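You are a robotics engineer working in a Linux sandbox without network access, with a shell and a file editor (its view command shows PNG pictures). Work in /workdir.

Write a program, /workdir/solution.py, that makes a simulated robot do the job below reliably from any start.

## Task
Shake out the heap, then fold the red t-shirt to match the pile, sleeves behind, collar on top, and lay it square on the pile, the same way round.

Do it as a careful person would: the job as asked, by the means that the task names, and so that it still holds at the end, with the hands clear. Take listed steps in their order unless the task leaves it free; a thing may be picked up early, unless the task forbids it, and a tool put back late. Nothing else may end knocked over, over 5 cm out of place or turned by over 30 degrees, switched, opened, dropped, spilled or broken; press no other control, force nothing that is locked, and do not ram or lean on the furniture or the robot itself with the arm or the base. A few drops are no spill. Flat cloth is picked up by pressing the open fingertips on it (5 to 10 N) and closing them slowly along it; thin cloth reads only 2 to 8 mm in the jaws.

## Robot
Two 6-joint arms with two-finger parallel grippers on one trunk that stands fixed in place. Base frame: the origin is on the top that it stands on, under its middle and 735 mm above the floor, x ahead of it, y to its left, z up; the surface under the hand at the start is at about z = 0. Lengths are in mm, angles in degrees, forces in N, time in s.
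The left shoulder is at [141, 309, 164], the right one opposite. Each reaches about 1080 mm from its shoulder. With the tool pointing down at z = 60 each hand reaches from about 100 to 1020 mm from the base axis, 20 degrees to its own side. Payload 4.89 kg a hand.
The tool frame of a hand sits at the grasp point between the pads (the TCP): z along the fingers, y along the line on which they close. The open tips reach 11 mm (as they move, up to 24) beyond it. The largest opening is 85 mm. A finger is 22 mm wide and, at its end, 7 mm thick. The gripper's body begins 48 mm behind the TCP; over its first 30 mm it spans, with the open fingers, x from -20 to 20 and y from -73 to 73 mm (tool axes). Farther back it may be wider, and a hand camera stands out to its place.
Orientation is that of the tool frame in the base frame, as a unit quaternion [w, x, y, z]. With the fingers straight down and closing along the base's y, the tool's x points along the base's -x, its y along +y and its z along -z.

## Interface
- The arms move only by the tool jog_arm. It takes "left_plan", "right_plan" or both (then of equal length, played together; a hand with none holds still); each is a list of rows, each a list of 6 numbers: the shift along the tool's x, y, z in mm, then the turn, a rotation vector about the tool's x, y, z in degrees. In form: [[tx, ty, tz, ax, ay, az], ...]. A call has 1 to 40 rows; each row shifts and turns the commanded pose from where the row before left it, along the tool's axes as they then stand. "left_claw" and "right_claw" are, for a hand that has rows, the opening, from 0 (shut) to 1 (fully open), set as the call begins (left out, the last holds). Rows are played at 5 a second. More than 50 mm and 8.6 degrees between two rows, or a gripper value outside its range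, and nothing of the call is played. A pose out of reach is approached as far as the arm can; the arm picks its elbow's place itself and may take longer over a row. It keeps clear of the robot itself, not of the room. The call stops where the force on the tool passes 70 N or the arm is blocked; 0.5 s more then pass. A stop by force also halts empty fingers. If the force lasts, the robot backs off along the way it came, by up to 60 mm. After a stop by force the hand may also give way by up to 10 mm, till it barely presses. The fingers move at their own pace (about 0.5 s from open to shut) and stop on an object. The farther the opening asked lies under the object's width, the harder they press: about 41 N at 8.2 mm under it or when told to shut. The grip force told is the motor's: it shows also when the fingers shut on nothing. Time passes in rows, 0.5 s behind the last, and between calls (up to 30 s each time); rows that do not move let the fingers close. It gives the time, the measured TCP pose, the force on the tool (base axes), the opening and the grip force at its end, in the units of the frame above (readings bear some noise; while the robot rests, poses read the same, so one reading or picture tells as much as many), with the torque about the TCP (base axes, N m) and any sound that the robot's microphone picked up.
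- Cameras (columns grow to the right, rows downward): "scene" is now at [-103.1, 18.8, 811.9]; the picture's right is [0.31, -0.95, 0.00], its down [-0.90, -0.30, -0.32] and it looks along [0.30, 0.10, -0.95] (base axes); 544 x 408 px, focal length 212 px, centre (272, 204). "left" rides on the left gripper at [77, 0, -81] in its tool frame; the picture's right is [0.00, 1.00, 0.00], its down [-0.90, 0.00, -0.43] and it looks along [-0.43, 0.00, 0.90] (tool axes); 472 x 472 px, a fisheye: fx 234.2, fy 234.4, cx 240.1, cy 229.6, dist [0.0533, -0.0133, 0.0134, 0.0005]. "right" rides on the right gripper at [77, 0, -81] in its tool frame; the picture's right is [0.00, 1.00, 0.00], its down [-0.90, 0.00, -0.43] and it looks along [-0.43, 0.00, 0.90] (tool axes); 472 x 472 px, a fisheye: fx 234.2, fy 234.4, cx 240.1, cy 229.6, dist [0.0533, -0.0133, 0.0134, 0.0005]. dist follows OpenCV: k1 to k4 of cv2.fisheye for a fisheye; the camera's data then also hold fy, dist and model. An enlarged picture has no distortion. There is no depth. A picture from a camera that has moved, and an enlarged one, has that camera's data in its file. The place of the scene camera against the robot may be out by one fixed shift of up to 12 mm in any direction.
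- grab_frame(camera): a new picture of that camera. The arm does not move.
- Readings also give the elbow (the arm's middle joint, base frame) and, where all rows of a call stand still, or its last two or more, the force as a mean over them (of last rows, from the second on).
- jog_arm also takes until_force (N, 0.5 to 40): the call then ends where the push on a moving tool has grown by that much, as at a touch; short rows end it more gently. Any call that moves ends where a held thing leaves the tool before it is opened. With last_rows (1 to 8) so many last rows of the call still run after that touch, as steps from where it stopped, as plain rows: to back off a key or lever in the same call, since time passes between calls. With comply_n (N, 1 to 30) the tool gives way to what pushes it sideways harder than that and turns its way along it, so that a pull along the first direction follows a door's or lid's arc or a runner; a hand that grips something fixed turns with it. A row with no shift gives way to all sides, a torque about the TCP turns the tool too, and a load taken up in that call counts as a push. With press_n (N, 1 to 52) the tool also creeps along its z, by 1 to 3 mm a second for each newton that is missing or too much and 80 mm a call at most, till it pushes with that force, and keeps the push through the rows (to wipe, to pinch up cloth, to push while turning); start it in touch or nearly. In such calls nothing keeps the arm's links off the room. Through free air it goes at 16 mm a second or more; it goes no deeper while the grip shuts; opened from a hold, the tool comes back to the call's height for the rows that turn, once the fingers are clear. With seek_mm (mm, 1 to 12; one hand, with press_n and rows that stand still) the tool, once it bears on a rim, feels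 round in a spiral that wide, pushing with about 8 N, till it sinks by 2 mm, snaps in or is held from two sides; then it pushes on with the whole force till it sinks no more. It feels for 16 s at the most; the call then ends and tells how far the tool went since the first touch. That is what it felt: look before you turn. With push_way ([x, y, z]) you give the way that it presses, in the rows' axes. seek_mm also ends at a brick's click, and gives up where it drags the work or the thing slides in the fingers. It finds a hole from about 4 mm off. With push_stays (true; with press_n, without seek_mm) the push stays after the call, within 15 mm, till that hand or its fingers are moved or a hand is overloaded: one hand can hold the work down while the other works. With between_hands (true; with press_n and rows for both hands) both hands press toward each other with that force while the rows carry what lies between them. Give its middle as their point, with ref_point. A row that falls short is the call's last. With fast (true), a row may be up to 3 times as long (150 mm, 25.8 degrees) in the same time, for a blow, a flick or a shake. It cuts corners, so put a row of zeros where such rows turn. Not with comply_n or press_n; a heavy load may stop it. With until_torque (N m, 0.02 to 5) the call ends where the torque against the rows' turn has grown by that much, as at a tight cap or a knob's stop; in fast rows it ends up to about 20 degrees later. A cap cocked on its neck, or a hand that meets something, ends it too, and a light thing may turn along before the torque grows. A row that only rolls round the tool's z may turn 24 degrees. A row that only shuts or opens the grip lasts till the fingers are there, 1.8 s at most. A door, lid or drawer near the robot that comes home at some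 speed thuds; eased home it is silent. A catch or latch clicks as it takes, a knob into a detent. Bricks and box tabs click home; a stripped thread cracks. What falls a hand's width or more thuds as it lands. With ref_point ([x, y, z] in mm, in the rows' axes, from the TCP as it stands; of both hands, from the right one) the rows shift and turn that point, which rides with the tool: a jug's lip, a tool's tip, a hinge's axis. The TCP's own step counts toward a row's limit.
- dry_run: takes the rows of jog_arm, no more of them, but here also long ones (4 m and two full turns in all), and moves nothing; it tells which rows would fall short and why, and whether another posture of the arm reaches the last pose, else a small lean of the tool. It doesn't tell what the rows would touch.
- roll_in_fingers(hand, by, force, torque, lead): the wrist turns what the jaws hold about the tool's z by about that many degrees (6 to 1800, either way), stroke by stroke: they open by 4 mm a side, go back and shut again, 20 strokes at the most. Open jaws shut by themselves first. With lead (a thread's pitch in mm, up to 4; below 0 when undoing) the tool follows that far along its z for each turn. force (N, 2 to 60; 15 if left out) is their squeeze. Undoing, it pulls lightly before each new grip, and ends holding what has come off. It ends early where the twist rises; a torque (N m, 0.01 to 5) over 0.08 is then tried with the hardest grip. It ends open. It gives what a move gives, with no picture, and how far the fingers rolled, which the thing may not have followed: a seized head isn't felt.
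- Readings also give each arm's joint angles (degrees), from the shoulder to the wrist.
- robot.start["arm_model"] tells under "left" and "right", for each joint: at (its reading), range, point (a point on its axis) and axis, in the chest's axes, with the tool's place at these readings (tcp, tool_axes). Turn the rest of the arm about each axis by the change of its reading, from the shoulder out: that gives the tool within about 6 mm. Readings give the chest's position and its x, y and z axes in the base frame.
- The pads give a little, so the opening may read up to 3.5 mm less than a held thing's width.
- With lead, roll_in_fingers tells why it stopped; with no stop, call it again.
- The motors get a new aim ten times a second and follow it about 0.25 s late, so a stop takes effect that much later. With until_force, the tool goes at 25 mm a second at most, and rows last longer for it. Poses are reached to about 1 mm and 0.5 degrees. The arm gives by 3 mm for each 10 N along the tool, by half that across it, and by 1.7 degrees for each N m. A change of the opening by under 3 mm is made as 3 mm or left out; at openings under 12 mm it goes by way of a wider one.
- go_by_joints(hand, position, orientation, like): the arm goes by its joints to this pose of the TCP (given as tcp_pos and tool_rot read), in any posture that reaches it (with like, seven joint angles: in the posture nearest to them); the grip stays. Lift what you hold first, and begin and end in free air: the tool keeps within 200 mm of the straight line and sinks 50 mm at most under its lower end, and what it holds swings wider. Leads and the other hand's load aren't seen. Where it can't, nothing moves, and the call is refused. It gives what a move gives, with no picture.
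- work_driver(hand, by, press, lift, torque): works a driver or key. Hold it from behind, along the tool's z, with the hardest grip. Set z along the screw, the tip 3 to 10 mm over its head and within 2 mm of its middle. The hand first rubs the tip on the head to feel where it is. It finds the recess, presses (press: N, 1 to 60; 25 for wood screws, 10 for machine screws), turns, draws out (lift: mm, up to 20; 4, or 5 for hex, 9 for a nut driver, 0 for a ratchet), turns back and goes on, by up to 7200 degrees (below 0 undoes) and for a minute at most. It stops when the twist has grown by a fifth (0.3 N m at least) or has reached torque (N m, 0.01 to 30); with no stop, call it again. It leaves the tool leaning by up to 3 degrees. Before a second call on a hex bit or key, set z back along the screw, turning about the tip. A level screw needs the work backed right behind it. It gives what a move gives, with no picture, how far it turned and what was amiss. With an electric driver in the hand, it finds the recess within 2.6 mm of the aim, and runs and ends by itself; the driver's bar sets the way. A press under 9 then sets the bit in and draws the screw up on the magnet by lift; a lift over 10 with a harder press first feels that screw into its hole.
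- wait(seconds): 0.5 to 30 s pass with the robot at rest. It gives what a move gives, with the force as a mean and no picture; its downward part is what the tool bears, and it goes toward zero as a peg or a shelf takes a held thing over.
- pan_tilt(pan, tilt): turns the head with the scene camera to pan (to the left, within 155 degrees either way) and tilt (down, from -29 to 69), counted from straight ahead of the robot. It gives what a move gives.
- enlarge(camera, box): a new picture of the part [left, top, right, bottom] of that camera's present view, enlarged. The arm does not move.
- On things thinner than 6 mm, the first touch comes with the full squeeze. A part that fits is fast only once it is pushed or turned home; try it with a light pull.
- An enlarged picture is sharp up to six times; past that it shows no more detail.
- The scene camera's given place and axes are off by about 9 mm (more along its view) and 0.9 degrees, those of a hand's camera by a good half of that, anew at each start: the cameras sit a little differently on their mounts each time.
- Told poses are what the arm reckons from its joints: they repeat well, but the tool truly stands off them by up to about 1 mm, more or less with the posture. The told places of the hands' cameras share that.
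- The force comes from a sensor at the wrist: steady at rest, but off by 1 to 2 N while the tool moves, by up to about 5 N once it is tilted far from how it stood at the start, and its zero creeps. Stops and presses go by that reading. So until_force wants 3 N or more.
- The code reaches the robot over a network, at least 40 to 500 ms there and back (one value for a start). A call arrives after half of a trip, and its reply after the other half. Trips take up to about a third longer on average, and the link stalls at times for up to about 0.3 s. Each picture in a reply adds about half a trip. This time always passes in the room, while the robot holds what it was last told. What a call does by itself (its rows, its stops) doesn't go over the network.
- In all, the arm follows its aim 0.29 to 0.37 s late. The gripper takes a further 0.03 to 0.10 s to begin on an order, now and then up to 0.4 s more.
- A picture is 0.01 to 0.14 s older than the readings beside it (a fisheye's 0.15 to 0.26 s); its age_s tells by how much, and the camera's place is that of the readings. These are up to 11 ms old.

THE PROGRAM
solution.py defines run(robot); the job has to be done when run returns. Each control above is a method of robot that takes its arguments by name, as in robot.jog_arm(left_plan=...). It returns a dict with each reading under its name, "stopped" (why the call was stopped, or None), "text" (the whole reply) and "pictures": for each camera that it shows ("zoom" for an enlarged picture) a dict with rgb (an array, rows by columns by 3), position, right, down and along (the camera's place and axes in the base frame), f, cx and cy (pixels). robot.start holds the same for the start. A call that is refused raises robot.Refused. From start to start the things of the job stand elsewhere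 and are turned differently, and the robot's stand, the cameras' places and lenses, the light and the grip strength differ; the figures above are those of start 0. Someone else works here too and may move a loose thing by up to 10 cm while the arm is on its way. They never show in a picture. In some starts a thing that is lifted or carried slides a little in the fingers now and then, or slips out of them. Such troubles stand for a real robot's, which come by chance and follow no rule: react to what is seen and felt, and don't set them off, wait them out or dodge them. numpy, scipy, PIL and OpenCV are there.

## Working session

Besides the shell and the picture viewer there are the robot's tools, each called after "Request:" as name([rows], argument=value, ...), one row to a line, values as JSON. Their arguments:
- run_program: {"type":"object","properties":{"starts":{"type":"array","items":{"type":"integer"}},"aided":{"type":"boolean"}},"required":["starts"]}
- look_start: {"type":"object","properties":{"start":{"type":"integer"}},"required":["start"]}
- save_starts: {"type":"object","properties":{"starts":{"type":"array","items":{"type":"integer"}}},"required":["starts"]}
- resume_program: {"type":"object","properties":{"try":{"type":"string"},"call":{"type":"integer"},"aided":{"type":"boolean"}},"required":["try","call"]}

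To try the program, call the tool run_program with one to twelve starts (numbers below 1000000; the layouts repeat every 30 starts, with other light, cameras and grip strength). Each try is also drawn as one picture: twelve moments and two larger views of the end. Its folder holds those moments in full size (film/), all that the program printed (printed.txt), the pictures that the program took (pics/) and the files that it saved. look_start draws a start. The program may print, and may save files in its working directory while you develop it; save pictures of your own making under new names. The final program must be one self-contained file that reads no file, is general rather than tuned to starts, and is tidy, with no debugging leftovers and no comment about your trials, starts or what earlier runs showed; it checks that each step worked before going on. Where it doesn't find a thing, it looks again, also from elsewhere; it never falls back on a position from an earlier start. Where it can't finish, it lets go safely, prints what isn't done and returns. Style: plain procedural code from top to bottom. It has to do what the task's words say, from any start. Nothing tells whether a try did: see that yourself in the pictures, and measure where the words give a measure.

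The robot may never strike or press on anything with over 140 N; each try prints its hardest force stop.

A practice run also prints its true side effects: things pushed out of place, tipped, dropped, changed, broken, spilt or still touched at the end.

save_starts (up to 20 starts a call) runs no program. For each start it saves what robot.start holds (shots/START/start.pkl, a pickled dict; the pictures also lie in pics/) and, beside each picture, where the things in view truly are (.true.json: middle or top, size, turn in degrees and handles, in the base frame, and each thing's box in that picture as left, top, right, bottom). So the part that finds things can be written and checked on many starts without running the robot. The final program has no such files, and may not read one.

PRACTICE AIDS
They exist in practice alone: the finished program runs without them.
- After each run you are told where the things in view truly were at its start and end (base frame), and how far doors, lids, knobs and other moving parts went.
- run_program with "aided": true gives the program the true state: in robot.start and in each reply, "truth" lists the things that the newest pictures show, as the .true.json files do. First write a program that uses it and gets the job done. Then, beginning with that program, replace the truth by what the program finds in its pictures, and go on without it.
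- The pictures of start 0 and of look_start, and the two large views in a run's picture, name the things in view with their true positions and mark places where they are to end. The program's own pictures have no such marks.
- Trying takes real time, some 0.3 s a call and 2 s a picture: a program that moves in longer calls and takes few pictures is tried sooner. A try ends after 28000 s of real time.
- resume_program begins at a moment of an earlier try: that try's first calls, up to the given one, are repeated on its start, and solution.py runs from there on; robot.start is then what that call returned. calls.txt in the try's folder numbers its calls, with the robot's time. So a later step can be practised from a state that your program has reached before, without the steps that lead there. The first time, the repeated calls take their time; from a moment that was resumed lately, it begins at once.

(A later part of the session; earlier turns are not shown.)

```bash
cd /workdir; cat src/c_shape.py src/d_open.py
```

```text
# ---------------------------------------------------------------- the shirt's shape
# The shirt's frame stands in the middle of its hem and heads toward its collar.

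HALF_BODY = ([(0, 0), (0, 153), (215, 153)], [(380, 137), (418, 60), (428, 50), (416, 35), (411, 0)])


def spaced(corners, gap=12):
    corners = np.array(corners, float)
    lengths = np.r_[0, np.cumsum(np.linalg.norm(np.diff(corners, axis=0), axis=1))]
    marks = np.arange(gap / 2, lengths[-1], gap)
    return np.c_[np.interp(marks, lengths, corners[:, 0]), np.interp(marks, lengths, corners[:, 1])]


BODY = np.vstack([spaced(part) * (1, side) for part in HALF_BODY for side in (1, -1)])


def inward_at(view, points, scale):
    soft = blurred(view["mask"], scale)
    slopes = np.stack([sample(slope, points) for slope in np.gradient(soft)], -1)
    return slopes / (np.linalg.norm(slopes, axis=-1, keepdims=True) + 1e-9), sample(soft, points)


def tips_of(view):
    """The outline's corners, each with the way into the cloth and its bluntness (0.25 for a right angle)."""
    outline = view["outline"]
    inward, close = inward_at(view, outline, 13)
    wide = inward_at(view, outline, 30)[1]
    found = np.flatnonzero((close == ndimage.minimum_filter1d(close, 41, mode="wrap")) & (close < 0.45))
    return [{"index": i, "at": outline[i], "inward": inward[i], "blunt": (close[i] + wide[i]) / 2} for i in found]


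def edge_at(view, frame, side, u, band=8):
    """How far the cloth reaches to one side of the frame, about u along it."""
    outline = to_frame(frame, view["outline"])
    return np.max(side * outline[np.abs(outline[:, 0] - u) < band, 1], initial=0)


def stitches(view):
    """How strongly a dark thread shows beside each point of the outline, from 4 mm inside it on."""
    rays = view["outline"][:, None] + inward_at(view, view["outline"], 7)[0][:, None] * np.arange(2, 25)[:, None]
    shade = sample(blurred(np.log(view["plan"][..., 0] + 5), 0.5), rays)
    shade = ndimage.uniform_filter1d(shade, 9, axis=0, mode="wrap")
    return np.minimum(shade[:, :-4], shade[:, 4:]) - shade[:, 2:-2]


def stretches(view, shortest, longest):
    """The outline's fairly straight stretches from corner to corner: the corners, the points' indices and places."""
    outline = view["outline"]
    for a, b in permutations(tips_of(view), 2):
        arc = (a["index"] + np.arange((b["index"] - a["index"]) % len(outline))) % len(outline)
        places = to_frame(np.r_[a["at"], heading(b["at"] - a["at"])], outline[arc])
        if shortest < distance(a["at"], b["at"]) < longest and np.abs(places[:, 1]).max() < 45 and len(arc) < 1.2 * longest:
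            yield a, b, arc, places


def find_hem(view, near=()):
    """The hem's two corners if they lie open: a single line of stitches joins them, where a seam has two.

    Corners at the two points `near`, where the hem was laid, count as well.
    """
    dips = stitches(view)
    apart = np.abs(np.arange(dips.shape[1]) - dips.argmax(1)[:, None])
    single = np.max(dips * (apart > 2) * (apart < 7), axis=1) < 0.3 * dips.max(1)
    single &= (dips.max(1) > 0.015) & (dips.argmax(1) > 1)
    single = ndimage.uniform_filter1d(np.float32(single), 25, mode="wrap") > 0.5
    hems = []
    for a, b, arc, places in stretches(view, 215, 335):
        runs, count = ndimage.label(single[arc])
        length = max((np.ptp(places[runs == k + 1, 0]) for k in range(count)), default=0)
        laid = len(near) == 2 and all(min(distance(tip["at"], p) for p in near) < 50 for tip in (a, b))
        if (length > 122 or laid) and view["mask"].sum() > 72000:
            hems.append((length + 100 * laid - 400 * (a["blunt"] + b["blunt"]), a, b))
    return max(hems, key=lambda hem: hem[0])[1:] if hems else None


def frame_on(view, corners):
    """The shirt's frame, from the corners of its hem."""
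    a, b = (corner["at"] for corner in corners)
    across = along(heading(a - b) + 90)
    return np.r_[(a + b) / 2, heading(across * np.sign((GRID[view["mask"]].mean(0) - a) @ across))]


def find_collar(view, near):
    """The middle between the collar's two tips, if its band shows at the outline about there.

    From the front, less of the band runs along the outline, and what lies behind may stand out beside its tips.
    """
    band = stitches(view)[:, 5:15].max(1) > 0.012
    widest, share = (142, 0.5) if view["front"] else (125, 0.75)
    for a, b, arc, places in stretches(view, 82, widest):
        middle = (a["at"] + b["at"]) / 2
        if distance(middle, near) < 28 and band[arc].mean() > share and 6 < np.abs(places[:, 1]).max() < 32:
            return middle
    return None


def lying_flat(view, leeway):
    """The shirt's frame if it lies smooth on its front with its collar out and away from the robot."""
    gap = ndimage.distance_transform_edt(view["mask"]) - ndimage.distance_transform_edt(~view["mask"])

    def misses(fit):
        return np.r_[sample(gap, to_table(fit, BODY * fit[3:])), 400 * (fit[3:] - 1)]

    guess = np.r_[GRID[view["mask"]].mean(0) - (215, 0), 0, 1, 1]
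    fit = least_squares(misses, guess, loss="soft_l1", f_scale=3, x_scale=[1, 1, 0.3, 0.005, 0.005]).x
    miss = np.abs(misses(fit)[:-2])
    if view["front"] or abs(fit[2]) > 12 or np.mean(miss < 10) < 0.88 or miss.max() > 30 or fit[3:].min() < 0.945 - 0.02 * leeway:
        return None
    shade = np.log(view["plan"][..., 0] + 5)
    chest = to_table(fit, np.moveaxis(np.mgrid[200:380:2, -90:90:2], 0, -1))
    crease = np.percentile(np.abs(sample(blurred(shade, 6) - blurred(shade, 2), chest)), 98)
    collar = find_collar(view, to_table(fit, (SHIRT_LENGTH * fit[3], 0)))
    if crease > 0.035 * (1 + leeway) or (collar is None and leeway < 1):
        return None
    return fit[:3] if collar is None else np.r_[fit[:2], heading(collar - fit[:2])]


# ---------------------------------------------------------------- shaking out
# A line is where the two hands hold the cloth: x, y, z, the heading from the right to the left one, and their distance.

def line_now():
    left, right = pose("left")[0], pose("right")[0]
    return np.array([*(left + right) / 2, 90 + wrap(heading(left - right) - 90), distance(left, right)])


def twists_of(grips):
    """Each hand's yaw against the line between the two."""
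    return {h: bearing(h, p) + wrap(yaw_of(rot) - bearing(h, p)) - line_now()[3] for h, (p, rot) in grips.items()}


def on_line(line, twists, lean=0):
    """The hands' poses at the line's ends; they turn with it as far as their wrists allow."""
    poses = {}
    for h in HANDS:
        p = line[:3] + at(SIDE[h] * line[4] / 2 * along(line[3]), 0)
        yaw = np.clip(line[3] + twists[h], bearing(h, p) - 150, bearing(h, p) + 150)
        poses[h] = p, leaning(down(yaw), along(line[3] - 90), lean)
    return apart(poses)


def through(lines, twists):
    """Stations along the lines, close enough that the hands keep their distance as they go round."""
    stations, last = [], line_now()
    for line in np.array(lines, float):
        count = int(abs(line[3] - last[3]) // 35) + 1
        stations += [on_line(last + (line - last) * k / count, twists) for k in range(1, count + 1)]
        last = line
    return stations


def carry(robot, lines, twists, ease=5):
    move(robot, through(lines, twists), opening=0, ease=ease)
    check_hold(HANDS)


def lifted(by):
    return line_now() + (0, 0, by, 0, 0)


def stretch(robot, step):
    """Draws the hands apart till the cloth between them is just taut."""
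    way = at(along(line_now()[3]), 0)
    slack = np.subtract(now["right_force"], now["left_force"]) @ way
    for _ in range(20):
        pull = np.subtract(now["right_force"], now["left_force"]) @ way - slack
        if pull > 1.3 or line_now()[4] > 520:
            break
        play(robot, {h: [shifted(pose(h), SIDE[h] * way * (step if pull < 0.7 else 6))] for h in HANDS})
        check_hold(HANDS)
    return line_now()[4]


def clear_of_pile(half_width, from_x=0):
    """The y at which something of this half width lies beside the pile's board, or beside its part beyond an x."""
    board = GRID[room["board"]]
    return min(-115, board[board[:, 0] > from_x, 1].min(initial=500) - 25 - half_width)


def spot_at(tip, inset=16, way=None):
    """The point to pinch a corner at, further in where it lies by the pile, and the way along which to shut the fingers."""
    points = [np.minimum(tip["at"] + depth * tip["inward"], (room["edge"] - 18, 450)) for depth in range(inset, 70, 4)]
    xy = next((p for p in points if support(p) == 0), points[-1])
    way = tip["inward"] if way is None else way
    return at(xy, support(xy)), way if way @ tip["inward"] > 0 else -way


def left_and_right(a, b):
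    return dict(zip(HANDS, sorted((a, b), key=lambda spot: -spot[0][1])))


def hang_by_one(robot, tips):
    """Lifts the shirt by the first of the tips in reach, shakes it and draws it out on the table."""
    pinch(robot, [{"right": spot_at(tip)} for tip in tips], 36)
    start, yaw = pose("right")[0], yaw_of(pose("right")[1])
    rising = [shifted(pose("right"), 90 * UP), hover("right", at(start[:2] * 0.8 + WORK * 0.2, 380), yaw),
              hover("right", (410, -130, 670), 20)]
    move(robot, [{"right": p} for p in rising], opening=0, ease=3)
    shake(robot, ["right"], (-60, 0, -120), 4)
    move(robot, [{"right": hover("right", p, 0)} for p in ((410, -60, 530), (410, -550, 55), (410, -600, 15))], ease=5)
    let_go(robot, ["right"], (0, -1))
    return [pose("right")[0][:2]]


def hang_by_two(robot, pairs):
    """Lifts the shirt by the first pair of tips in reach, shakes it slack, pulls it taut and lays it out."""
    choices = [left_and_right(*(spot_at(tip, way=along(heading(a["at"] - b["at"]) + 90)) for tip in (a, b))) for a, b in pairs]
    twists = twists_of(pinch(robot, choices, 36))
    span, y = line_now()[4], clear_of_pile(230)
    carry(robot, [lifted(100), (410, y + 30, 530, 90, min(span - 10, 220))], twists, ease=3)
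    shake(robot, HANDS, (-50, 0, -110), 3)
    carry(robot, [(400, y, 470, 90, span - 15)], twists, ease=3)
    span = stretch(robot, 14)
    shake(robot, HANDS, (-25, 0, -70), 2)
    y, end = clear_of_pile(max(span / 2 + 55, 215)), room["edge"] - 50
    drop = 400 if span < 380 else 330
    carry(robot, [(end - drop + 20, y, drop + 10, 90, span)], twists)
    carry(robot, [(end - 50, y, 52, 90, span), (end, y, 8, 90, span)], twists)
    let_go(robot, HANDS, (1, 0))
    return [pose(h)[0][:2] for h in HANDS]


def hang_by_shoulders(robot, view, frame):
    """Lets the hem hang free, so that the front and the back come to lie in line with each other."""
    outline = to_frame(frame, view["outline"])
    tops = [(outline[np.abs(outline[:, 1] - v) < 6, 0].max(initial=300), v) for v in (120, -120)]
    return hang_by_two(robot, [[{"at": top, "inward": -along(frame[2])} for top in to_table(frame, tops)]])


def hang_by_hem(robot, view, corners):
    """Lifts the shirt by its hem, shakes it and draws it over the table's edge till it lies on its front.

    Where that would need crossed arms it is laid down sideways, from where the hands can take it the other way round.
    """
    toward_collar = frame_on(view, corners)[2]
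    line = toward_collar + (-90 if view["front"] else 90)
    spots = [spot_at(corner, 21, along(toward_collar)) for corner in corners]
    left, right = sorted(spots, key=lambda spot: -spot[0][:2] @ along(line))
    choices = [{"left": left, "right": right}, {"left": right, "right": left}]
    grips = pinch(robot, choices if abs(wrap(line - 85)) < 115 else choices[1:], 32)
    twists, y = twists_of(grips), min(clear_of_pile(165), clear_of_pile(205, from_x=400))
    carry(robot, [lifted(100), (440, y - 20, 490, 90, line_now()[4] - 12)], twists)
    span = stretch(robot, 7)
    shake(robot, HANDS, (0, 0, -70), 2)
    if distance(grips["left"][0], left[0]) < distance(grips["left"][0], right[0]):
        beyond, end = room["edge"] + 45, room["edge"] - SHIRT_LENGTH + 14
        carry(robot, [(beyond, y, 470, 90, span), (beyond, y, 260, 90, span)], twists)
        carry(robot, [(end + 110, y, 45, 90, span), (end + 40, y, 25, 90, span), (end, y, 6, 90, span)], twists)
        let_go(robot, HANDS, (-1, 0))
        return [pose(h)[0][:2] for h in HANDS]
    for line in (165, 15, 150, 30):
        way = along(line + 90) * np.sign(along(line + 90)[1])
        lines = [(*((390, -90) - back * way), z, line, span) for back, z in ((350, 410), (50, 52), (0, 8))]
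        try:
            stations = through(lines, twists)
        except Trouble:
            continue
        if in_reach(robot, stations):
            carry(robot, lines[:1], twists)
            carry(robot, lines[1:], twists)
            let_go(robot, HANDS, way)
            return [pose(h)[0][:2] for h in HANDS]
    raise Trouble("the hands cannot turn the shirt round")


def open_up(robot, view, held):
    """One more go at opening the shirt by what sticks out of it; `held` is where the hands let go of it last."""
    tips = tips_of(view)
    if len(tips) < 2:
        raise Trouble("the shirt shows no corners")
    a, b = max(combinations(tips, 2), key=lambda ab: distance(ab[0]["at"], ab[1]["at"]) - 200 * (ab[0]["blunt"] + ab[1]["blunt"]))
    across = along(heading(a["at"] - b["at"]) + 90)
    for tip in tips:
        tip["depth"] = abs((tip["at"] - a["at"]) @ across)
    apexes = sorted((t for t in tips if t["depth"] > 120), key=lambda t: 250 * t["blunt"] - t["depth"])
    if apexes and distance(a["at"], b["at"]) > 330:
        pairs = [(apex, end) for apex in apexes for end in sorted((a, b), key=lambda e: distance(e["at"], apex["at"]))
                 if distance(end["at"], apex["at"]) > 200]
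        return hang_by_two(robot, pairs + [(a, b)])
    if distance(a["at"], b["at"]) > 400 and len(held) < 2:
        return hang_by_two(robot, [(a, b)])
    if len(held) == 1:
        return hang_by_one(robot, sorted(tips, key=lambda t: 200 * t["blunt"] - distance(t["at"], held[0])))
    return hang_by_one(robot, sorted(tips, key=lambda t: t["blunt"]))


def shake_out(robot, first):
    """Works the shirt open till it lies flat on its front; gives the view of it and its frame."""
    held, done = [], []
    for _ in range(ROUNDS):
        view = look(robot, WORK if done else first)
        frame = lying_flat(view, leeway=max(0, done.count("hem") - 3) / 3)
        if frame is not None:
            return view, frame
        hem = find_hem(view, held if done[-1:] == ["hem"] else ())
        stuck = (len(done) > 7 and "afresh" not in done[-8:] and done[-1] == "hem") or done[-2:] == ["mishap"] * 2
        try:
            if stuck or (not hem and done[-3:] == ["corners"] * 3):
                tips = sorted(tips_of(view), key=lambda t: t["blunt"])
                held, step = hang_by_one(robot, tips[done.count("mishap") % 3:] + tips), "afresh"
            elif not hem:
                held, step = open_up(robot, view, held), "corners"
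            elif done[-1:] == ["hem"] and not view["front"] and abs(frame_on(view, hem)[2]) < 20:
                held, step = hang_by_shoulders(robot, view, frame_on(view, hem)), "shoulders"
            else:
                held, step = hang_by_hem(robot, view, hem), "hem"
        except (Trouble, robot.Refused) as trouble:
            print("trying again:", trouble)
            put_down(robot)
            held, step = [], "mishap"
        done.append(step)
    raise Trouble("the shirt would not come to lie flat")


def put_down(robot):
    """Lowers what still hangs from the fingers onto the free part of the table, and draws the hands up."""
    for _ in range(3):
        holding = [h for h in HANDS if holds(h)]
        if holding and max(pose(h)[0][2] for h in holding) > 70:
            half = min(line_now()[4], 260) / 2 * (len(holding) - 1)
            idle = {h: (np.array([500, WORK[1] + SIDE[h] * 400, 450]), down(0)) for h in HANDS}
            with suppress(Trouble, robot.Refused):
                move(robot, [apart(idle | {h: (at(WORK + (0, SIDE[h] * half), z), down(0)) for h in holding})
                             for z in (600, 40)], ease=3)
    with suppress(Trouble, robot.Refused):
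        let_go(robot, HANDS, opening=50)
```

```bash
cd /workdir; cat src/e_fold.py; echo ------; cat src/z_dbg.py; echo -----; cat src/z_exp.py; cat src/z_53.py
```

```text
# ---------------------------------------------------------------- folding

def fold_over(robot, choices, opening):
    """Pinches the cloth and turns it over in a low arc; each choice gives the hands a start and an end point."""
    grips = pinch(robot, [{h: (a, unit((b - a)[:2])) for h, (a, b) in choice.items()} for choice in choices], opening)
    arcs = {}
    for h, (start, rot) in grips.items():
        end = min((ends for choice in choices for ends in choice.values()), key=lambda ends: distance(ends[0], start))[1]
        onward, height = (end - start)[:2], max(0.38 * distance(start, end), 26)
        arcs[h] = [(start + (end - start) * t + UP * height * 4 * t * (1 - t), leaning(rot, onward, 40 * t))
                   for t in (1 - np.cos(np.pi * np.arange(1, 8) / 7)) / 2]
    move(robot, [apart(dict(zip(arcs, poses))) for poses in zip(*arcs.values())], opening=0)
    check_hold(grips)
    let_go(robot, grips, onward, opening=30)


def fold_side(robot, view, frame, side):
    """Folds one side, with its sleeve, onto the back."""
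    ways = []
    for u, fold in ((320, PILE_WIDTH / 2 - 2), (28, PILE_WIDTH / 2 - 6)):
        v = edge_at(view, frame, side, u) - 12
        while support(to_table(frame, (u, side * (v + 4)))) > 0:
            v -= 2
        start, end = to_table(frame, [(u, side * v), (u, side * (2 * fold - v))])
        ways.append((at(start, 0), at(end, 17)))
    fold_over(robot, [dict(zip(HANDS, ways)), dict(zip(HANDS, ways[::-1]))], 30)
    for _ in range(3):
        view = look(robot, tiles=1)
        outline = to_frame(frame, view["outline"]) * (1, side)
        u, v = outline[outline[:, 1].argmax()]
        if v < PILE_WIDTH / 2 + 14:
            return view
        start, end = to_table(frame, [(u, side * (v - 10)), (u, side * (PILE_WIDTH - v - 15))])
        fold_over(robot, [{"right": (at(start, 0), at(end, 20))}], 30)
    raise Trouble("a side of the shirt does not stay folded")


def fold_hem(robot, view, frame):
    """Folds the hem up onto the back, so far that the shirt will be as long as the pile; gives the way it heads."""
    near, far = to_table(frame, [(u, (edge_at(view, frame, 1, u) - edge_at(view, frame, -1, u)) / 2) for u in (45, 340)])
    frame = np.r_[near, heading(far - near)]
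    outline = to_frame(frame, view["outline"])
    fold = outline[:, 0].max() - (PILE_LENGTH - GAIN_IN_TURNING) - 20
    ways = {}
    for h in HANDS:
        v = SIDE[h] * (edge_at(view, frame, SIDE[h], 0) - 24)
        u = outline[np.abs(outline[:, 1] - v) < 5, 0].min(initial=0) + 17
        start, end = to_table(frame, [(u, v), (2 * fold - u, v)])
        ways[h] = (at(start, 0), at(end, 30))
    fold_over(robot, [ways], 36)
    return frame[2]


# ---------------------------------------------------------------- onto the pile

def lift_by_fold(robot, view, toward_collar, z):
    """Lifts the folded shirt by its fold till it hangs with its front to the robot; gives its length and the twists."""
    frame, (length, _) = rectangle(view["outline"], toward_collar)
    outline = to_frame(frame, view["outline"])
    fold = outline[outline[:, 0] < 40 - length / 2]
    spots = []
    for side in (1, -1):
        v = (fold[:, 1].max() + fold[:, 1].min()) / 2 + side * (np.ptp(fold[:, 1]) / 2 - 24)
        u = fold[np.abs(fold[:, 1] - v) < 5, 0].min(initial=40 - length / 2) + 15
        spots.append((at(to_table(frame, (u, v)), z), along(frame[2])))
    twists = twists_of(pinch(robot, [left_and_right(*spots)], 46))
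    *start, _, line, span = line_now()
    rising = [(*(start + on * along(frame[2])), z + up, line, span) for on, up in ((70, 110), (130, length + 35))]
    carry(robot, rising, twists, ease=3)
    return length, twists


def lay_on_pile(robot, length, twists):
    """Sets the hanging shirt's collar on that of the pile and lays the rest down behind it."""
    pile, high, (x, y, _, line, span) = room["pile"], PILE_TOP + length + 25, line_now()

    def over(u, z):
        return np.array([*to_table(pile, np.subtract((u, 0), DRIFT_IN_LAYING)), z, pile[2] + 90, span])

    carry(robot, [(x, y, high, line, span), over(-length / 2 - 5, high)], twists)
    laying = ((-length / 2, length - 5, 0), (-length / 8, 0.6 * length, 15), (length / 2 - 64, 73, 30), (length / 2 - 19, 18, 30))
    move(robot, [on_line(over(u, PILE_TOP + z), twists, lean) for u, z, lean in laying], step=30, ease=3)
    check_hold(HANDS)
    let_go(robot, HANDS, along(pile[2]), opening=36)


def off_the_pile(view):
    """How far the shirt's four edges lie outside those of the pile: far, left, near and right."""
    outline = to_frame(room["pile"], view["outline"])
    return np.r_[outline.max(0), -outline.min(0)] - np.tile((PILE_LENGTH / 2, PILE_WIDTH / 2), 2)


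def sticking_out(view, toward_fold):
    """How far any cloth stands out beyond the run of the folded shirt's two sides and of its fold."""
    frame, _ = rectangle(view["outline"], toward_fold)
    edges = [[edge_at(view, frame + (0, 0, turn), 1, u, band=2) for u in range(-80, 81, 4)] for turn in (0, -90, 180)]
    return np.max(np.max(edges, 1) - np.median(edges, 1))


def collar_shows(view):
    frame, (length, _) = rectangle(view["outline"], room["pile"][2])
    return find_collar(view, to_table(frame, (-length / 2, 0))) is not None


def check_size(view, near, size):
    measured = rectangle(view["outline"], near)[1]
    if np.any(np.abs(measured - size) > 22):
        raise Trouble(f"the folded shirt measures {np.round(measured)}")


def stack(robot, toward_collar):
    """Turns the folded shirt over onto the pile, and lays it anew while it lies off the pile's edges."""
    find_pile(robot)
    view, z = look(robot, z=14, tiles=1), 4
    check_size(view, toward_collar, (PILE_LENGTH - GAIN_IN_TURNING, PILE_WIDTH))
    for allowed in (17, 19, 22):
        lay_on_pile(robot, *lift_by_fold(robot, view, toward_collar, z))
        if pile_has_moved(robot):
            raise Trouble("the pile is no longer where it was")
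        view = look(robot, room["pile"][:2], z=PILE_TOP + 14)
        if not view["front"]:
            raise Trouble("the shirt's front is not on top")
        if np.abs(off_the_pile(view)).max() < allowed and sticking_out(view, room["pile"][2]) < 15 and collar_shows(view):
            check_size(view, room["pile"][2], (PILE_LENGTH, PILE_WIDTH))
            return
        toward_collar, z = room["pile"][2] + 180, PILE_TOP + 4
    raise Trouble("the shirt does not lie neatly on the pile")


def run(robot):
    note(robot.start)
    first = LOOKOUTS[1]
    for _ in range(ATTEMPTS):
        try:
            if "board" not in room:
                find_table_edge(robot)
                find_camera_error(robot)
                find_table_edge(robot)
                find_pile(robot)
            view, frame = shake_out(robot, first)
            for side in (1, -1):
                view = fold_side(robot, view, frame, side)
            stack(robot, fold_hem(robot, view, frame))
            return
        except (Trouble, robot.Refused) as trouble:
            print("this attempt failed:", trouble)
            put_down(robot)
            first = WORK
    print("not done: the shirt does not lie folded on the pile")
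------


# ================= DEV ONLY
import time, pickle
DBG={'n':0,'t0':time.time()}
def _red():
    t=[t for t in now.get('truth',[]) if 'red' in t['name']]
    return t[0] if t else None
_log=open('log.txt','a')
def _say(*a): print(f"[{now['time']:.0f}s/{time.time()-DBG['t0']:.0f}]",*a,file=_log,flush=True)
def _hands(): return ' '.join(f"{h[0]}:{np.round(pose(h)[0]).astype(int).tolist()} Fz{now[h+'_force'][2]} w{now[h+'_gripper_width']} g{now[h+'_grasp_force']}" for h in HANDS if now[h+'_gripper_width']<25)
_view_of=view_of
def view_of(pictures,z):
    v=_view_of(pictures,z); DBG['n']+=1; t=_red()
    pickle.dump({'cams':[{k:x for k,x in p.items()} for p in pictures],'z':z,'truth':now.get('truth'),'edge':room['edge'],'pile':room.get('pile'),'time':now['time']},open(f"view{DBG['n']:02d}.pkl",'wb'))
    _say('view',DBG['n'],'area',v['mask'].sum()//100,'front',v['front'],'open',t and t['lies_open'],'top',t and t['top_z'])
    return v
def _wrap(name,before=None,after=None):
    f=globals()[name]
    def g(*a,**k):
        if before: before(*a,**k)
        r=f(*a,**k)
        if after: after(r,*a,**k)
        return r
    globals()[name]=g
for _n in ('hang_by_one','hang_by_two','hang_by_hem','hang_by_shoulders','fold_side','fold_hem','lay_on_pile','put_down'):
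    _wrap(_n,before=lambda *a,_n=_n,**k:_say(_n))
_wrap('pinch',after=lambda r,*a,**k:_say('  pinched',_hands()))
_wrap('let_go',before=lambda *a,**k:_say('  release',_hands()))
_wrap('stretch',after=lambda r,*a:_say('  span',round(r)))
_wrap('find_table_edge',after=lambda r,robot:(_say('edge',room['edge']),robot.pan_tilt(pan=-5,tilt=50)))
_wrap('find_pile',after=lambda r,*a:_say('pile',np.round(room['pile'],1),[(t['centre'],t['yaw']-90) for t in now.get('truth',[]) if 'cream' in t['name']]))
_wrap('lying_flat',after=lambda r,*a,**k:r is not None and _say('flat',np.round(r,1)))
_wrap('find_camera_error',after=lambda r,*a:_say('camerr',np.round(room.get('camera error',0),1)))
_wrap('off_the_pile',after=lambda r,*a:_say('off pile',np.round(r)))
_wrap('sticking_out',after=lambda r,*a:_say('stick',np.round(r)))
_wrap('collar_shows',after=lambda r,*a:_say('collar',r))
_wrap('lift_by_fold',after=lambda r,*a:_say('  lifted',round(r[0]),_hands()))
_wrap('fold_over',before=lambda robot,ch,*a:_say('  fold_over',[np.round(e[0]).astype(int).tolist() for e in ch[0].values()]))
_wrap('press',after=lambda r,robot,hands,rows,opening:opening and _say('  pressed',[(int(pose(h)[0][2]),now[h+'_force'][2]) for h in hands]))
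_wrap('check_size',before=lambda view,near,size:_say('size',np.round(rectangle(view['outline'],near)[1])))
_wrap('note',after=lambda r,*a:r.get('stopped') and _say('STOP',r['stopped'],_hands()))
def _sides(robot):
    p=room['pile']
    for name,off,yaw in (('side',(0,-330),p[2]+90),('near',(-300,-150),p[2]+27)):
        try:
            move(robot,[{'right':(at(to_table(p,off),260),down(yaw,35))},{'right':(at(to_table(p,off),170),down(yaw,40))}])
            pic=picture_of(robot.grab_frame(camera='right'))
            pts=np.array([at(to_table(p,(a,b)),z) for a in(-130,130) for b in(-110,110) for z in(10,100)])
            cv2.imwrite(name+'.png',close_ups(robot,pic,pts,1)[0]['rgb'][...,::-1])
            move(robot,[{'right':(at(to_table(p,off),300),down(yaw,10))}])
        except Exception as e: _say('sides',e)
        break
_run=run; _stack=stack
def stack(robot,*a):
    _stack(robot,*a)
    if DBG.pop('redo',0): _sides(robot); raise Trouble('forced redo')
def run(robot):
    global ROUNDS,ATTEMPTS
    note(robot.start); k=int(robot.start['right_tcp_pos'][0]*10); DBG['redo']=k%4==0; _say('redo',DBG['redo'])
    ROUNDS,ATTEMPTS=12,2
    _run(robot); _sides(robot)
-----

# ---- experiments
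def snap(robot,name):
    pic,=note(robot.grab_frame(camera='scene'))['pictures'].values()
    c=project(pic,line_now()[:3]-90*UP); c=np.clip(c,(60,60),(484,348))
    z,=note(robot.enlarge(camera='scene',box=[int(v) for v in (*(c-55),*(c+55))]))['pictures'].values()
    cv2.imwrite(name+'.png',z['rgb'][...,::-1])

def fold_hem(robot, view, frame):
    near, far = to_table(frame, [(u, (edge_at(view, frame, 1, u) - edge_at(view, frame, -1, u)) / 2) for u in (45, 340)])
    frame = np.r_[near, heading(far - near)]
    outline = to_frame(frame, view["outline"])
    ways = {}
    for h in HANDS:
        v = SIDE[h] * (edge_at(view, frame, SIDE[h], 0) - 24)
        u = outline[np.abs(outline[:, 1] - v) < 5, 0].min(initial=0) + 17
        start, end = to_table(frame, [(u, v), (outline[:, 0].max() - HEM_SHORT, v)])
        ways[h] = (at(start, 0), at(end, 30))
    fold_over(robot, [ways], 36)
    return frame[2]

def _fing(): return ' '.join(str(np.round(pose(h)[1].apply(UP),2)) for h in HANDS)
def lift_by_fold(robot, view, toward_collar, z):
    frame, (length, _) = rectangle(view["outline"], toward_collar)
    outline = to_frame(frame, view["outline"])
    fold = outline[outline[:, 0] < 40 - length / 2]
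    spots = []
    for side in (1, -1):
        v = (fold[:, 1].max() + fold[:, 1].min()) / 2 + side * (np.ptp(fold[:, 1]) / 2 - SIDE_IN)
        u = fold[np.abs(fold[:, 1] - v) < 5, 0].min(initial=40 - length / 2) + INSET
        spots.append((at(to_table(frame, (u, v)), z), along(frame[2])))
    twists = twists_of(pinch(robot, [left_and_right(*spots)], OPEN)); _say(_fing())
    *start, _, line, span = line_now()
    rising = [(*(start + on * along(frame[2])), z + up, line, span + TAUT) for on, up in ((70, 110), (130, length + 35))]
    carry(robot, rising, twists, ease=3)
    _say('  lifted',round(length),_hands(),_fing()); snap(robot,'hang1')
    return length, twists

def lay_on_pile(robot, length, twists):
    pile, high, (x, y, _, line, span) = room["pile"], PILE_TOP + length + 25, line_now()
    def over(u, z):
        return np.array([*to_table(pile, (END + u, 0)), z, pile[2] + 90, span])
    carry(robot, [(x, y, high, line, span), over(LAYING[0][0] - 5, high)], twists); snap(robot,'hang2'); _say(_fing())
    move(robot, [on_line(over(u, PILE_TOP + z), twists, lean) for u, z, lean in LAYING], step=30, ease=3)
    check_hold(HANDS); snap(robot,'hang3'); _say(_fing())
    let_go(robot, HANDS, along(pile[2]), opening=36)

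def stack(robot, toward_collar):
    view = look(robot, z=14, tiles=1); _say('size',np.round(rectangle(view['outline'],toward_collar)[1]))
    lay_on_pile(robot, *lift_by_fold(robot, view, toward_collar, 4))
    view = look(robot, room["pile"][:2], z=PILE_TOP + 14); off_the_pile(view)

HEM_SHORT,INSET,OPEN,SIDE_IN,TAUT,END=52,15,46,24,0,80
LAYING=((-225,205,0),(-160,135,15),(-75,70,30),(-30,35,30),(0,20,30))
STAGE='sides'
def run(robot):
    note(robot.start)
    room.update({'edge':EDGE,'camera error':np.array(CAMERR),'pile':np.array(PILE),'board':np.all(np.abs(to_frame(np.array(BOARD),GRID))<(140,125),-1)})
    robot.pan_tilt(pan=-5,tilt=50)
    frame=np.array(FRAME)
    if STAGE=='flat':
        view=look(robot)
        for side in (1,-1): view=fold_side(robot,view,frame,side)
    elif STAGE=='sides': view=look(robot,tiles=1)
    stack(robot, frame[2] if STAGE=='hem' else fold_hem(robot,view,frame))
    _sides(robot)
EDGE,CAMERR,PILE,BOARD,FRAME=623,(-6.7,-5.9,9.2),(402.8,221.9,-11.2),(403,226,-12),(201.4,-170.3,0.8)
```

```bash
cd /workdir; cat dev/ev.py; cat dev/folds.py; cat dev/show.py; ls runs/025_start53 runs/024_start53; cat runs/025_start53/log.txt; nproc
```

```text
"""end-state measures from last view pkl (with truth)"""
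import sys,glob; sys.path.insert(0,'/workdir/dev')
import show,numpy as np,cv2
S=show.S
def measures(v,pile):
    o=S.to_frame(pile,v['outline']); off=np.r_[o.max(0),-o.min(0)]-np.tile((114.5,94.5),2)
    fr,size=S.rectangle(v['outline'],pile[2]); q=S.to_frame(fr,v['outline'])
    stick=[]
    for k,(ax,sg) in enumerate(((0,1),(1,1),(1,-1))):
        other=q[:,1-ax]; lim=size[1-ax]/2-22; prof=np.array([np.max(sg*q[np.abs(other-t)<1.5,ax],initial=0) for t in np.arange(-lim,lim,2)])
        stick.append(np.max(sg*q[:,ax])-np.median(prof))
    fill=v['mask'].sum()/size.prod()
    return off,size,S.wrap(fr[2]-pile[2]),np.array(stick),fill,fr
if __name__=='__main__':
    for d in sys.argv[1:]:
        fs=sorted(glob.glob(d+'/view*.pkl'))
        if not fs: continue
        v=show.load(fs[-1]); c=[t for t in v['all'] if 'cream' in t['name']]; t=v['truth']
        if not c or t['centre'][2]<50: print(d,'not on pile'); continue
        pile=np.r_[c[0]['centre'][:2],c[0]['yaw']-90]; off,size,turn,stick,fill,fr=measures(v,pile)
        print(d[5:],'off',np.round(off).astype(int),'size',np.round(size).astype(int),'turn %.0f'%turn,'stick',np.round(stick).astype(int),'fill %.2f'%fill,'neck',np.round(S.to_frame(fr,t['neck'][:2])).astype(int),int(t['neck'][2]),'top',t['top_z'],'hem',np.round(S.to_frame(fr,np.array(t['own_corners'])[:2,:2])).astype(int).tolist(), 'tsize',t.get('size'))
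import sys,glob,re,os; sys.path.insert(0,'/workdir/dev')
import show,numpy as np
S=show.S
for d in sys.argv[1:]:
    L=open(d+('/log.txt' if os.path.exists(d+'/log.txt') else '/printed.txt')).read().splitlines(); last=None
    for l in L:
        m=re.search(r'view (\d+)',l)
        if m: last=int(m.group(1))
        m=re.search(r'flat \[(.*)\]',l)
        if m: fr=np.array(m.group(1).split(),float); k0=last
        if 'fold_hem' in l and os.path.exists(f'{d}/view{last+2:02d}.pkl'):
            f,s,h,p=[show.load(f'{d}/view{k:02d}.pkl') for k in (k0,last,last+1,last+2)]
            e=lambda v,fr,us:' '.join('%3.0f/%3.0f'%(S.edge_at(v,fr,1,u),S.edge_at(v,fr,-1,u)) for u in us)
            pf,sz=S.rectangle(p['outline'],p['pile'][2])
            print(d[5:].replace('_start','s'),'flat',e(f,fr,(28,320)),'len %.0f'%np.ptp(S.to_frame(fr,f['outline'])[:,0]),'| strip',e(s,fr,(40,130,220,300,370)),'| pile w',[round(S.edge_at(p,pf,1,u)+S.edge_at(p,pf,-1,u)) for u in (95,40,0,-40,-70)],'fill %.2f'%(p['mask'].sum()/sz.prod()),'open',f['truth']['lies_open'])
"""python3 dev/show.py view*.pkl [-c cols] [-s scale] -> /tmp/t.png ; plan views, x up, y left"""
import sys,pickle,os,argparse
sys.path.insert(0,'/workdir'); sys.path.insert(0,'/workdir/dev')
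import numpy as np,cv2
import solution as S
def load(f):
    d=pickle.load(open(f,'rb')); S.room['edge']=d['edge']; S.room['pile']=d['pile']
    v=getattr(S,'_view_of',S.view_of)(d['cams'],d['z']); t=[t for t in (d['truth'] or []) if 'red' in t['name']]
    v['truth']=t[0] if t else None; v['all']=d['truth']; v['pile']=d['pile']; v['time']=d.get('time'); v['cams']=d['cams']; return v
def px(p): return (int(round(p[1]-S.ORIGIN[1])),int(round(p[0]-S.ORIGIN[0])))
def crop(v,im,half=290):
    c=(v['outline'].min(0)+v['outline'].max(0))/2-S.ORIGIN
    big=cv2.copyMakeBorder(im,half,half,half,half,cv2.BORDER_CONSTANT); i,j=int(c[0]),int(c[1])
    return np.ascontiguousarray(big[i:i+2*half,j:j+2*half][::-1,::-1])
def tile(v,name='',half=290,draw=None,truth=True):
    im=np.ascontiguousarray(np.uint8(np.clip(v['plan'],0,255))[...,::-1])
    if truth and v['truth']:
        for k,c in enumerate(v['truth']['own_corners']): cv2.circle(im,px(c),5,(0,255,0) if k<2 else (255,100,0),2)
        cv2.circle(im,px(v['truth']['neck']),5,(255,255,255),2)
    if draw: draw(im)
    im=crop(v,im,half); c=(v['outline'].min(0)+v['outline'].max(0))/2
    s=f"{name} a{v['mask'].sum()//100} c{int(c[0])},{int(c[1])}"
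    cv2.putText(im,s,(3,20),0,0.7,(0,0,0),4); cv2.putText(im,s,(3,20),0,0.7,(0,255,255),2); return im
def save(ims,cols,scale,out='/tmp/t.png'):
    ims=[cv2.resize(i,None,fx=scale,fy=scale,interpolation=cv2.INTER_AREA if scale<1 else cv2.INTER_CUBIC) for i in ims]; cols=min(cols,len(ims))
    while len(ims)%cols: ims.append(np.zeros_like(ims[0]))
    cv2.imwrite(out,np.vstack([np.hstack(ims[i:i+cols]) for i in range(0,len(ims),cols)]))
def nm(f): return os.path.basename(os.path.dirname(os.path.abspath(f))).replace('_start','s')+'/'+os.path.basename(f)[4:-4]
if __name__=='__main__':
    p=argparse.ArgumentParser(); p.add_argument('files',nargs='+'); p.add_argument('-c',type=int,default=4); p.add_argument('-s',type=float,default=0.6); p.add_argument('-r',type=int,default=290); p.add_argument('-o',default='/tmp/t.png'); p.add_argument('-n',action='store_true')
    a=p.parse_args(); save([tile(load(f),nm(f),a.r,truth=not a.n) for f in a.files],a.c,a.s,a.o)
runs/024_start53:
calls.txt
film
film.png
hang1.png
hang2.png
hang3.png
log.txt
pics
printed.txt
side.png
solution.py
view01.pkl
view02.pkl
view03.pkl

runs/025_start53:
calls.txt
film
film.png
hang1.png
hang2.png
hang3.png
log.txt
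pics
printed.txt
side.png
solution.py
view01.pkl
view02.pkl
view03.pkl
[230s/14] view 1 area 721 front False open 0.48 top 43.0
[230s/14]   fold_over [[213, -99, 0], [215, -226, 0]]
[239s/38]   pressed [(4, 7.7), (4, 6.9)]
[245s/97]   pinched l:[214, -98, 6] Fz9.0 w7.6 g4.9 r:[216, -224, 6] Fz8.0 w6.8 g9.7
[249s/129]   release l:[582, -76, 24] Fz-1.3 w3.2 g33.3 r:[589, -205, 25] Fz0.0 w5.6 g4.8
[255s/152] view 2 area 355 front False open 0.25 top 42.0
[255s/152] size [217. 176.]
[263s/176]   pressed [(6, 6.8), (6, 6.4)]
[270s/237]   pinched l:[417, -92, 9] Fz8.2 w6.8 g21.1 r:[428, -213, 9] Fz8.4 w6.8 g35.4
[270s/237] [-0. -0. -1.] [ 0.    0.09 -1.  ]
[272s/260]   lifted 217 l:[546, -85, 253] Fz-0.5 w6.8 g20.0 r:[559, -205, 252] Fz-0.7 w6.8 g34.4 [ 0.01  0.   -1.  ] [-0.02  0.17 -0.98]
[278s/301] [-0.51  0.26 -0.82] [ 0.04  0.17 -0.99]
[283s/345] [-0.49  0.1  -0.87] [-0.46  0.25 -0.85]
[283s/345]   release l:[493, 265, 71] Fz-0.9 w6.4 g20.1 r:[468, 148, 71] Fz-0.1 w6.4 g32.9
[289s/371] view 3 area 384 front True open 0.27 top 92.0
[289s/371] off pile [-8.  4. 12. 11.]
2
```

```bash
cd /workdir; python3 dev/ev.py runs/023_start* runs/024* runs/025*; python3 dev/folds.py runs/023_start*; python3 dev/show.py runs/025_start53/view0*.pkl runs/024_start53/view0*.pkl -c 3 -s 0.9 -r 250 -n
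```

```text
023_start42 off [ 3 15 -1  9] size [235 207] turn -5 stick [7 5 7] fill 0.86 neck [-107   16] 53 top 88.0 hem [[-57, -61], [-99, 66]] tsize None
023_start43 off [2 4 9 6] size [238 199] turn -2 stick [ 2  3 10] fill 0.87 neck [-106   17] 53 top 91.0 hem [[-61, -58], [-66, 43]] tsize None
023_start44 off [-6  0 -4  7] size [219 197] turn -0 stick [3 1 3] fill 0.91 neck [-96  -7] 67 top 84.0 hem [[-98, -14], [-102, 25]] tsize None
023_start45 off [  4   1 -11   5] size [222 195] turn 0 stick [2 8 3] fill 0.88 neck [-100   -8] 53 top 91.0 hem [[-77, -92], [-77, 42]] tsize None
023_start46 off [ 1  5 -4 15] size [225 209] turn -1 stick [ 0 13  7] fill 0.85 neck [-103   -6] 53 top 96.0 hem [[-78, -51], [-66, 76]] tsize None
023_start47 off [ 2 10 -7  4] size [224 192] turn -4 stick [ 2 10  1] fill 0.88 neck [-101    4] 53 top 94.0 hem [[-71, -36], [-78, 41]] tsize None
023_start48 off [ 8 -7 -8 14] size [226 196] turn 4 stick [ 2 10  5] fill 0.86 neck [-101    1] 53 top 94.0 hem [[-97, -60], [-70, 51]] tsize None
023_start49 off [ 6  6 -4  4] size [230 199] turn -2 stick [2 2 9] fill 0.87 neck [-97  -6] 53 top 95.0 hem [[-57, -86], [-69, 17]] tsize None
023_start50 off [4 0 4 5] size [236 194] turn -1 stick [2 4 4] fill 0.89 neck [-106    5] 53 top 91.0 hem [[-60, -62], [-65, 49]] tsize None
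023_start51 off [ 5  9 -1  9] size [232 206] turn 0 stick [ 3 10  3] fill 0.88 neck [-107    2] 53 top 93.0 hem [[-75, -66], [-22, 83]] tsize None
runs/023_start52 not on pile
023_start53 off [-1  9  2  4] size [229 200] turn -6 stick [ 4  5 16] fill 0.83 neck [-101   12] 53 top 90.0 hem [[-85, -64], [-94, 57]] tsize None
runs/024_start53 not on pile
025_start53 off [-6  5 10  9] size [232 203] turn -1 stick [ 2 11 18] fill 0.81 neck [-110    5] 49 top 92.0 hem [[-77, -61], [-70, 58]] tsize None
023s42 flat 156/154 252/221 len 433 | strip  91/ 83  96/ 86  98/ 85  96/ 81  95/ 78 | pile w [178, 194, 203, 203, 192] fill 0.86 open 0.95
023s43 flat 159/162 250/188 len 446 | strip  87/ 83  89/ 89  89/ 90  87/ 90  86/ 93 | pile w [182, 185, 194, 198, 186] fill 0.87 open 0.96
023s44 flat 165/148 184/192 len 446 | strip  91/ 85 100/ 87 107/ 81 105/ 79 109/ 78 | pile w [195, 195, 195, 202, 196] fill 0.89 open 0.83
023s44 flat 160/159 243/178 len 444 | strip  90/ 82  98/ 84 101/ 84 100/ 82 100/ 80 | pile w [191, 186, 188, 190, 187] fill 0.91 open 0.92
023s45 flat 160/150 244/182 len 432 | strip  93/ 81  93/ 84  87/ 80  99/ 76 101/ 70 | pile w [174, 179, 190, 195, 193] fill 0.88 open 0.86
023s46 flat 155/166 251/196 len 425 | strip  91/ 83  93/ 86  93/ 86  94/ 87  98/ 89 | pile w [178, 184, 192, 204, 207] fill 0.85 open 0.91
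023s47 flat 163/162 199/203 len 443 | strip  87/ 86  93/ 85  98/ 84 103/ 85 104/ 91 | pile w [181, 174, 182, 191, 192] fill 0.88 open 0.95
023s48 flat 155/159 170/256 len 440 | strip  96/ 79 100/ 78 101/ 73 103/ 71 102/ 66 | pile w [176, 177, 186, 196, 185] fill 0.86 open 0.91
023s49 flat 168/159 209/187 len 434 | strip  88/ 85  96/ 80 101/ 71 100/ 61 102/ 55 | pile w [181, 193, 206, 197, 169] fill 0.83 open 0.86
023s50 flat 162/164 200/238 len 418 | strip  89/ 85  97/ 83  99/ 79 101/ 79 100/ 76 | pile w [182, 180, 185, 191, 190] fill 0.90 open 0.91
023s50 flat 151/154 205/250 len 438 | strip  96/ 81  98/ 82  98/ 81  99/ 82  93/ 83 | pile w [189, 188, 192, 193, 181] fill 0.89 open 0.92
023s51 flat 151/172 207/201 len 426 | strip  90/ 85  92/ 89  95/ 90  96/ 92  94/ 92 | pile w [187, 191, 199, 205, 197] fill 0.88 open 0.88
023s52 flat 162/163 246/209 len 422 | strip  91/ 82  94/ 86  92/ 85  93/ 87  91/ 86 | pile w [186, 183, 188, 192, 183] fill 0.89 open 0.92
023s53 flat 160/155 219/228 len 437 | strip  97/ 79 100/ 74  99/ 68 100/ 61 100/ 54 | pile w [167, 173, 185, 199, 198] fill 0.83 open 0.96
```

View /tmp/t.png

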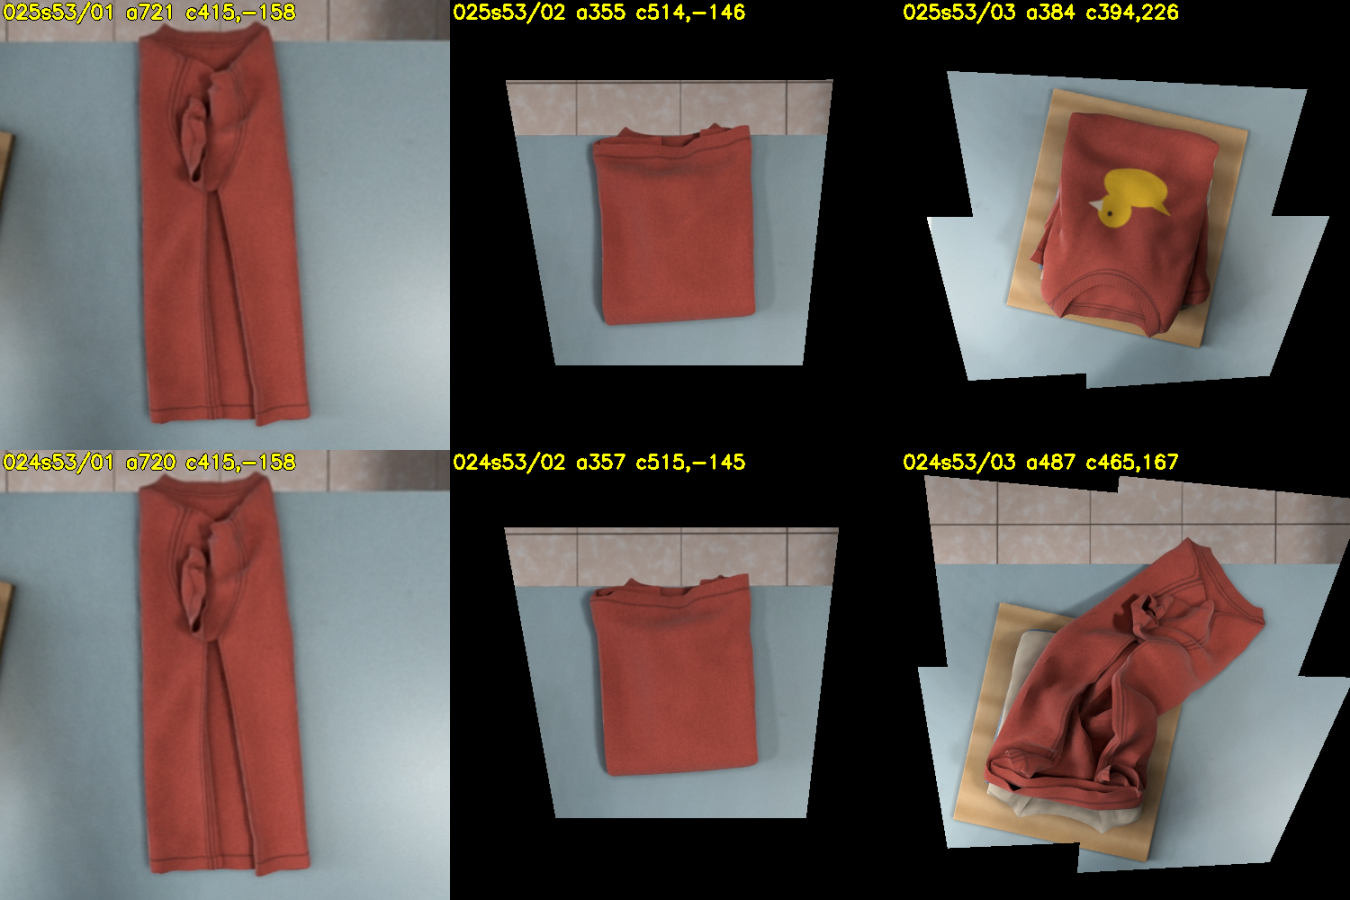

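```bash
cd /workdir; python3 - <<'E'
import cv2,numpy as np,glob
fs=['runs/025_start53/side.png','runs/025_start53/hang1.png','runs/025_start53/hang2.png','runs/025_start53/hang3.png','runs/023_start44/side.png','runs/023_start50/side.png','runs/023_start43/side.png','runs/023_start51/side.png']
ims=[cv2.resize(cv2.imread(f),(380,380)) for f in fs]
cv2.imwrite('/tmp/t.png',np.vstack([np.hstack(ims[:4]),np.hstack(ims[4:])]))
E
cat dev/sub.py
```

```text
def sub(f,a,b):
    s=open(f).read(); assert a in s,(f,a); open(f,'w').write(s.replace(a,b))
```

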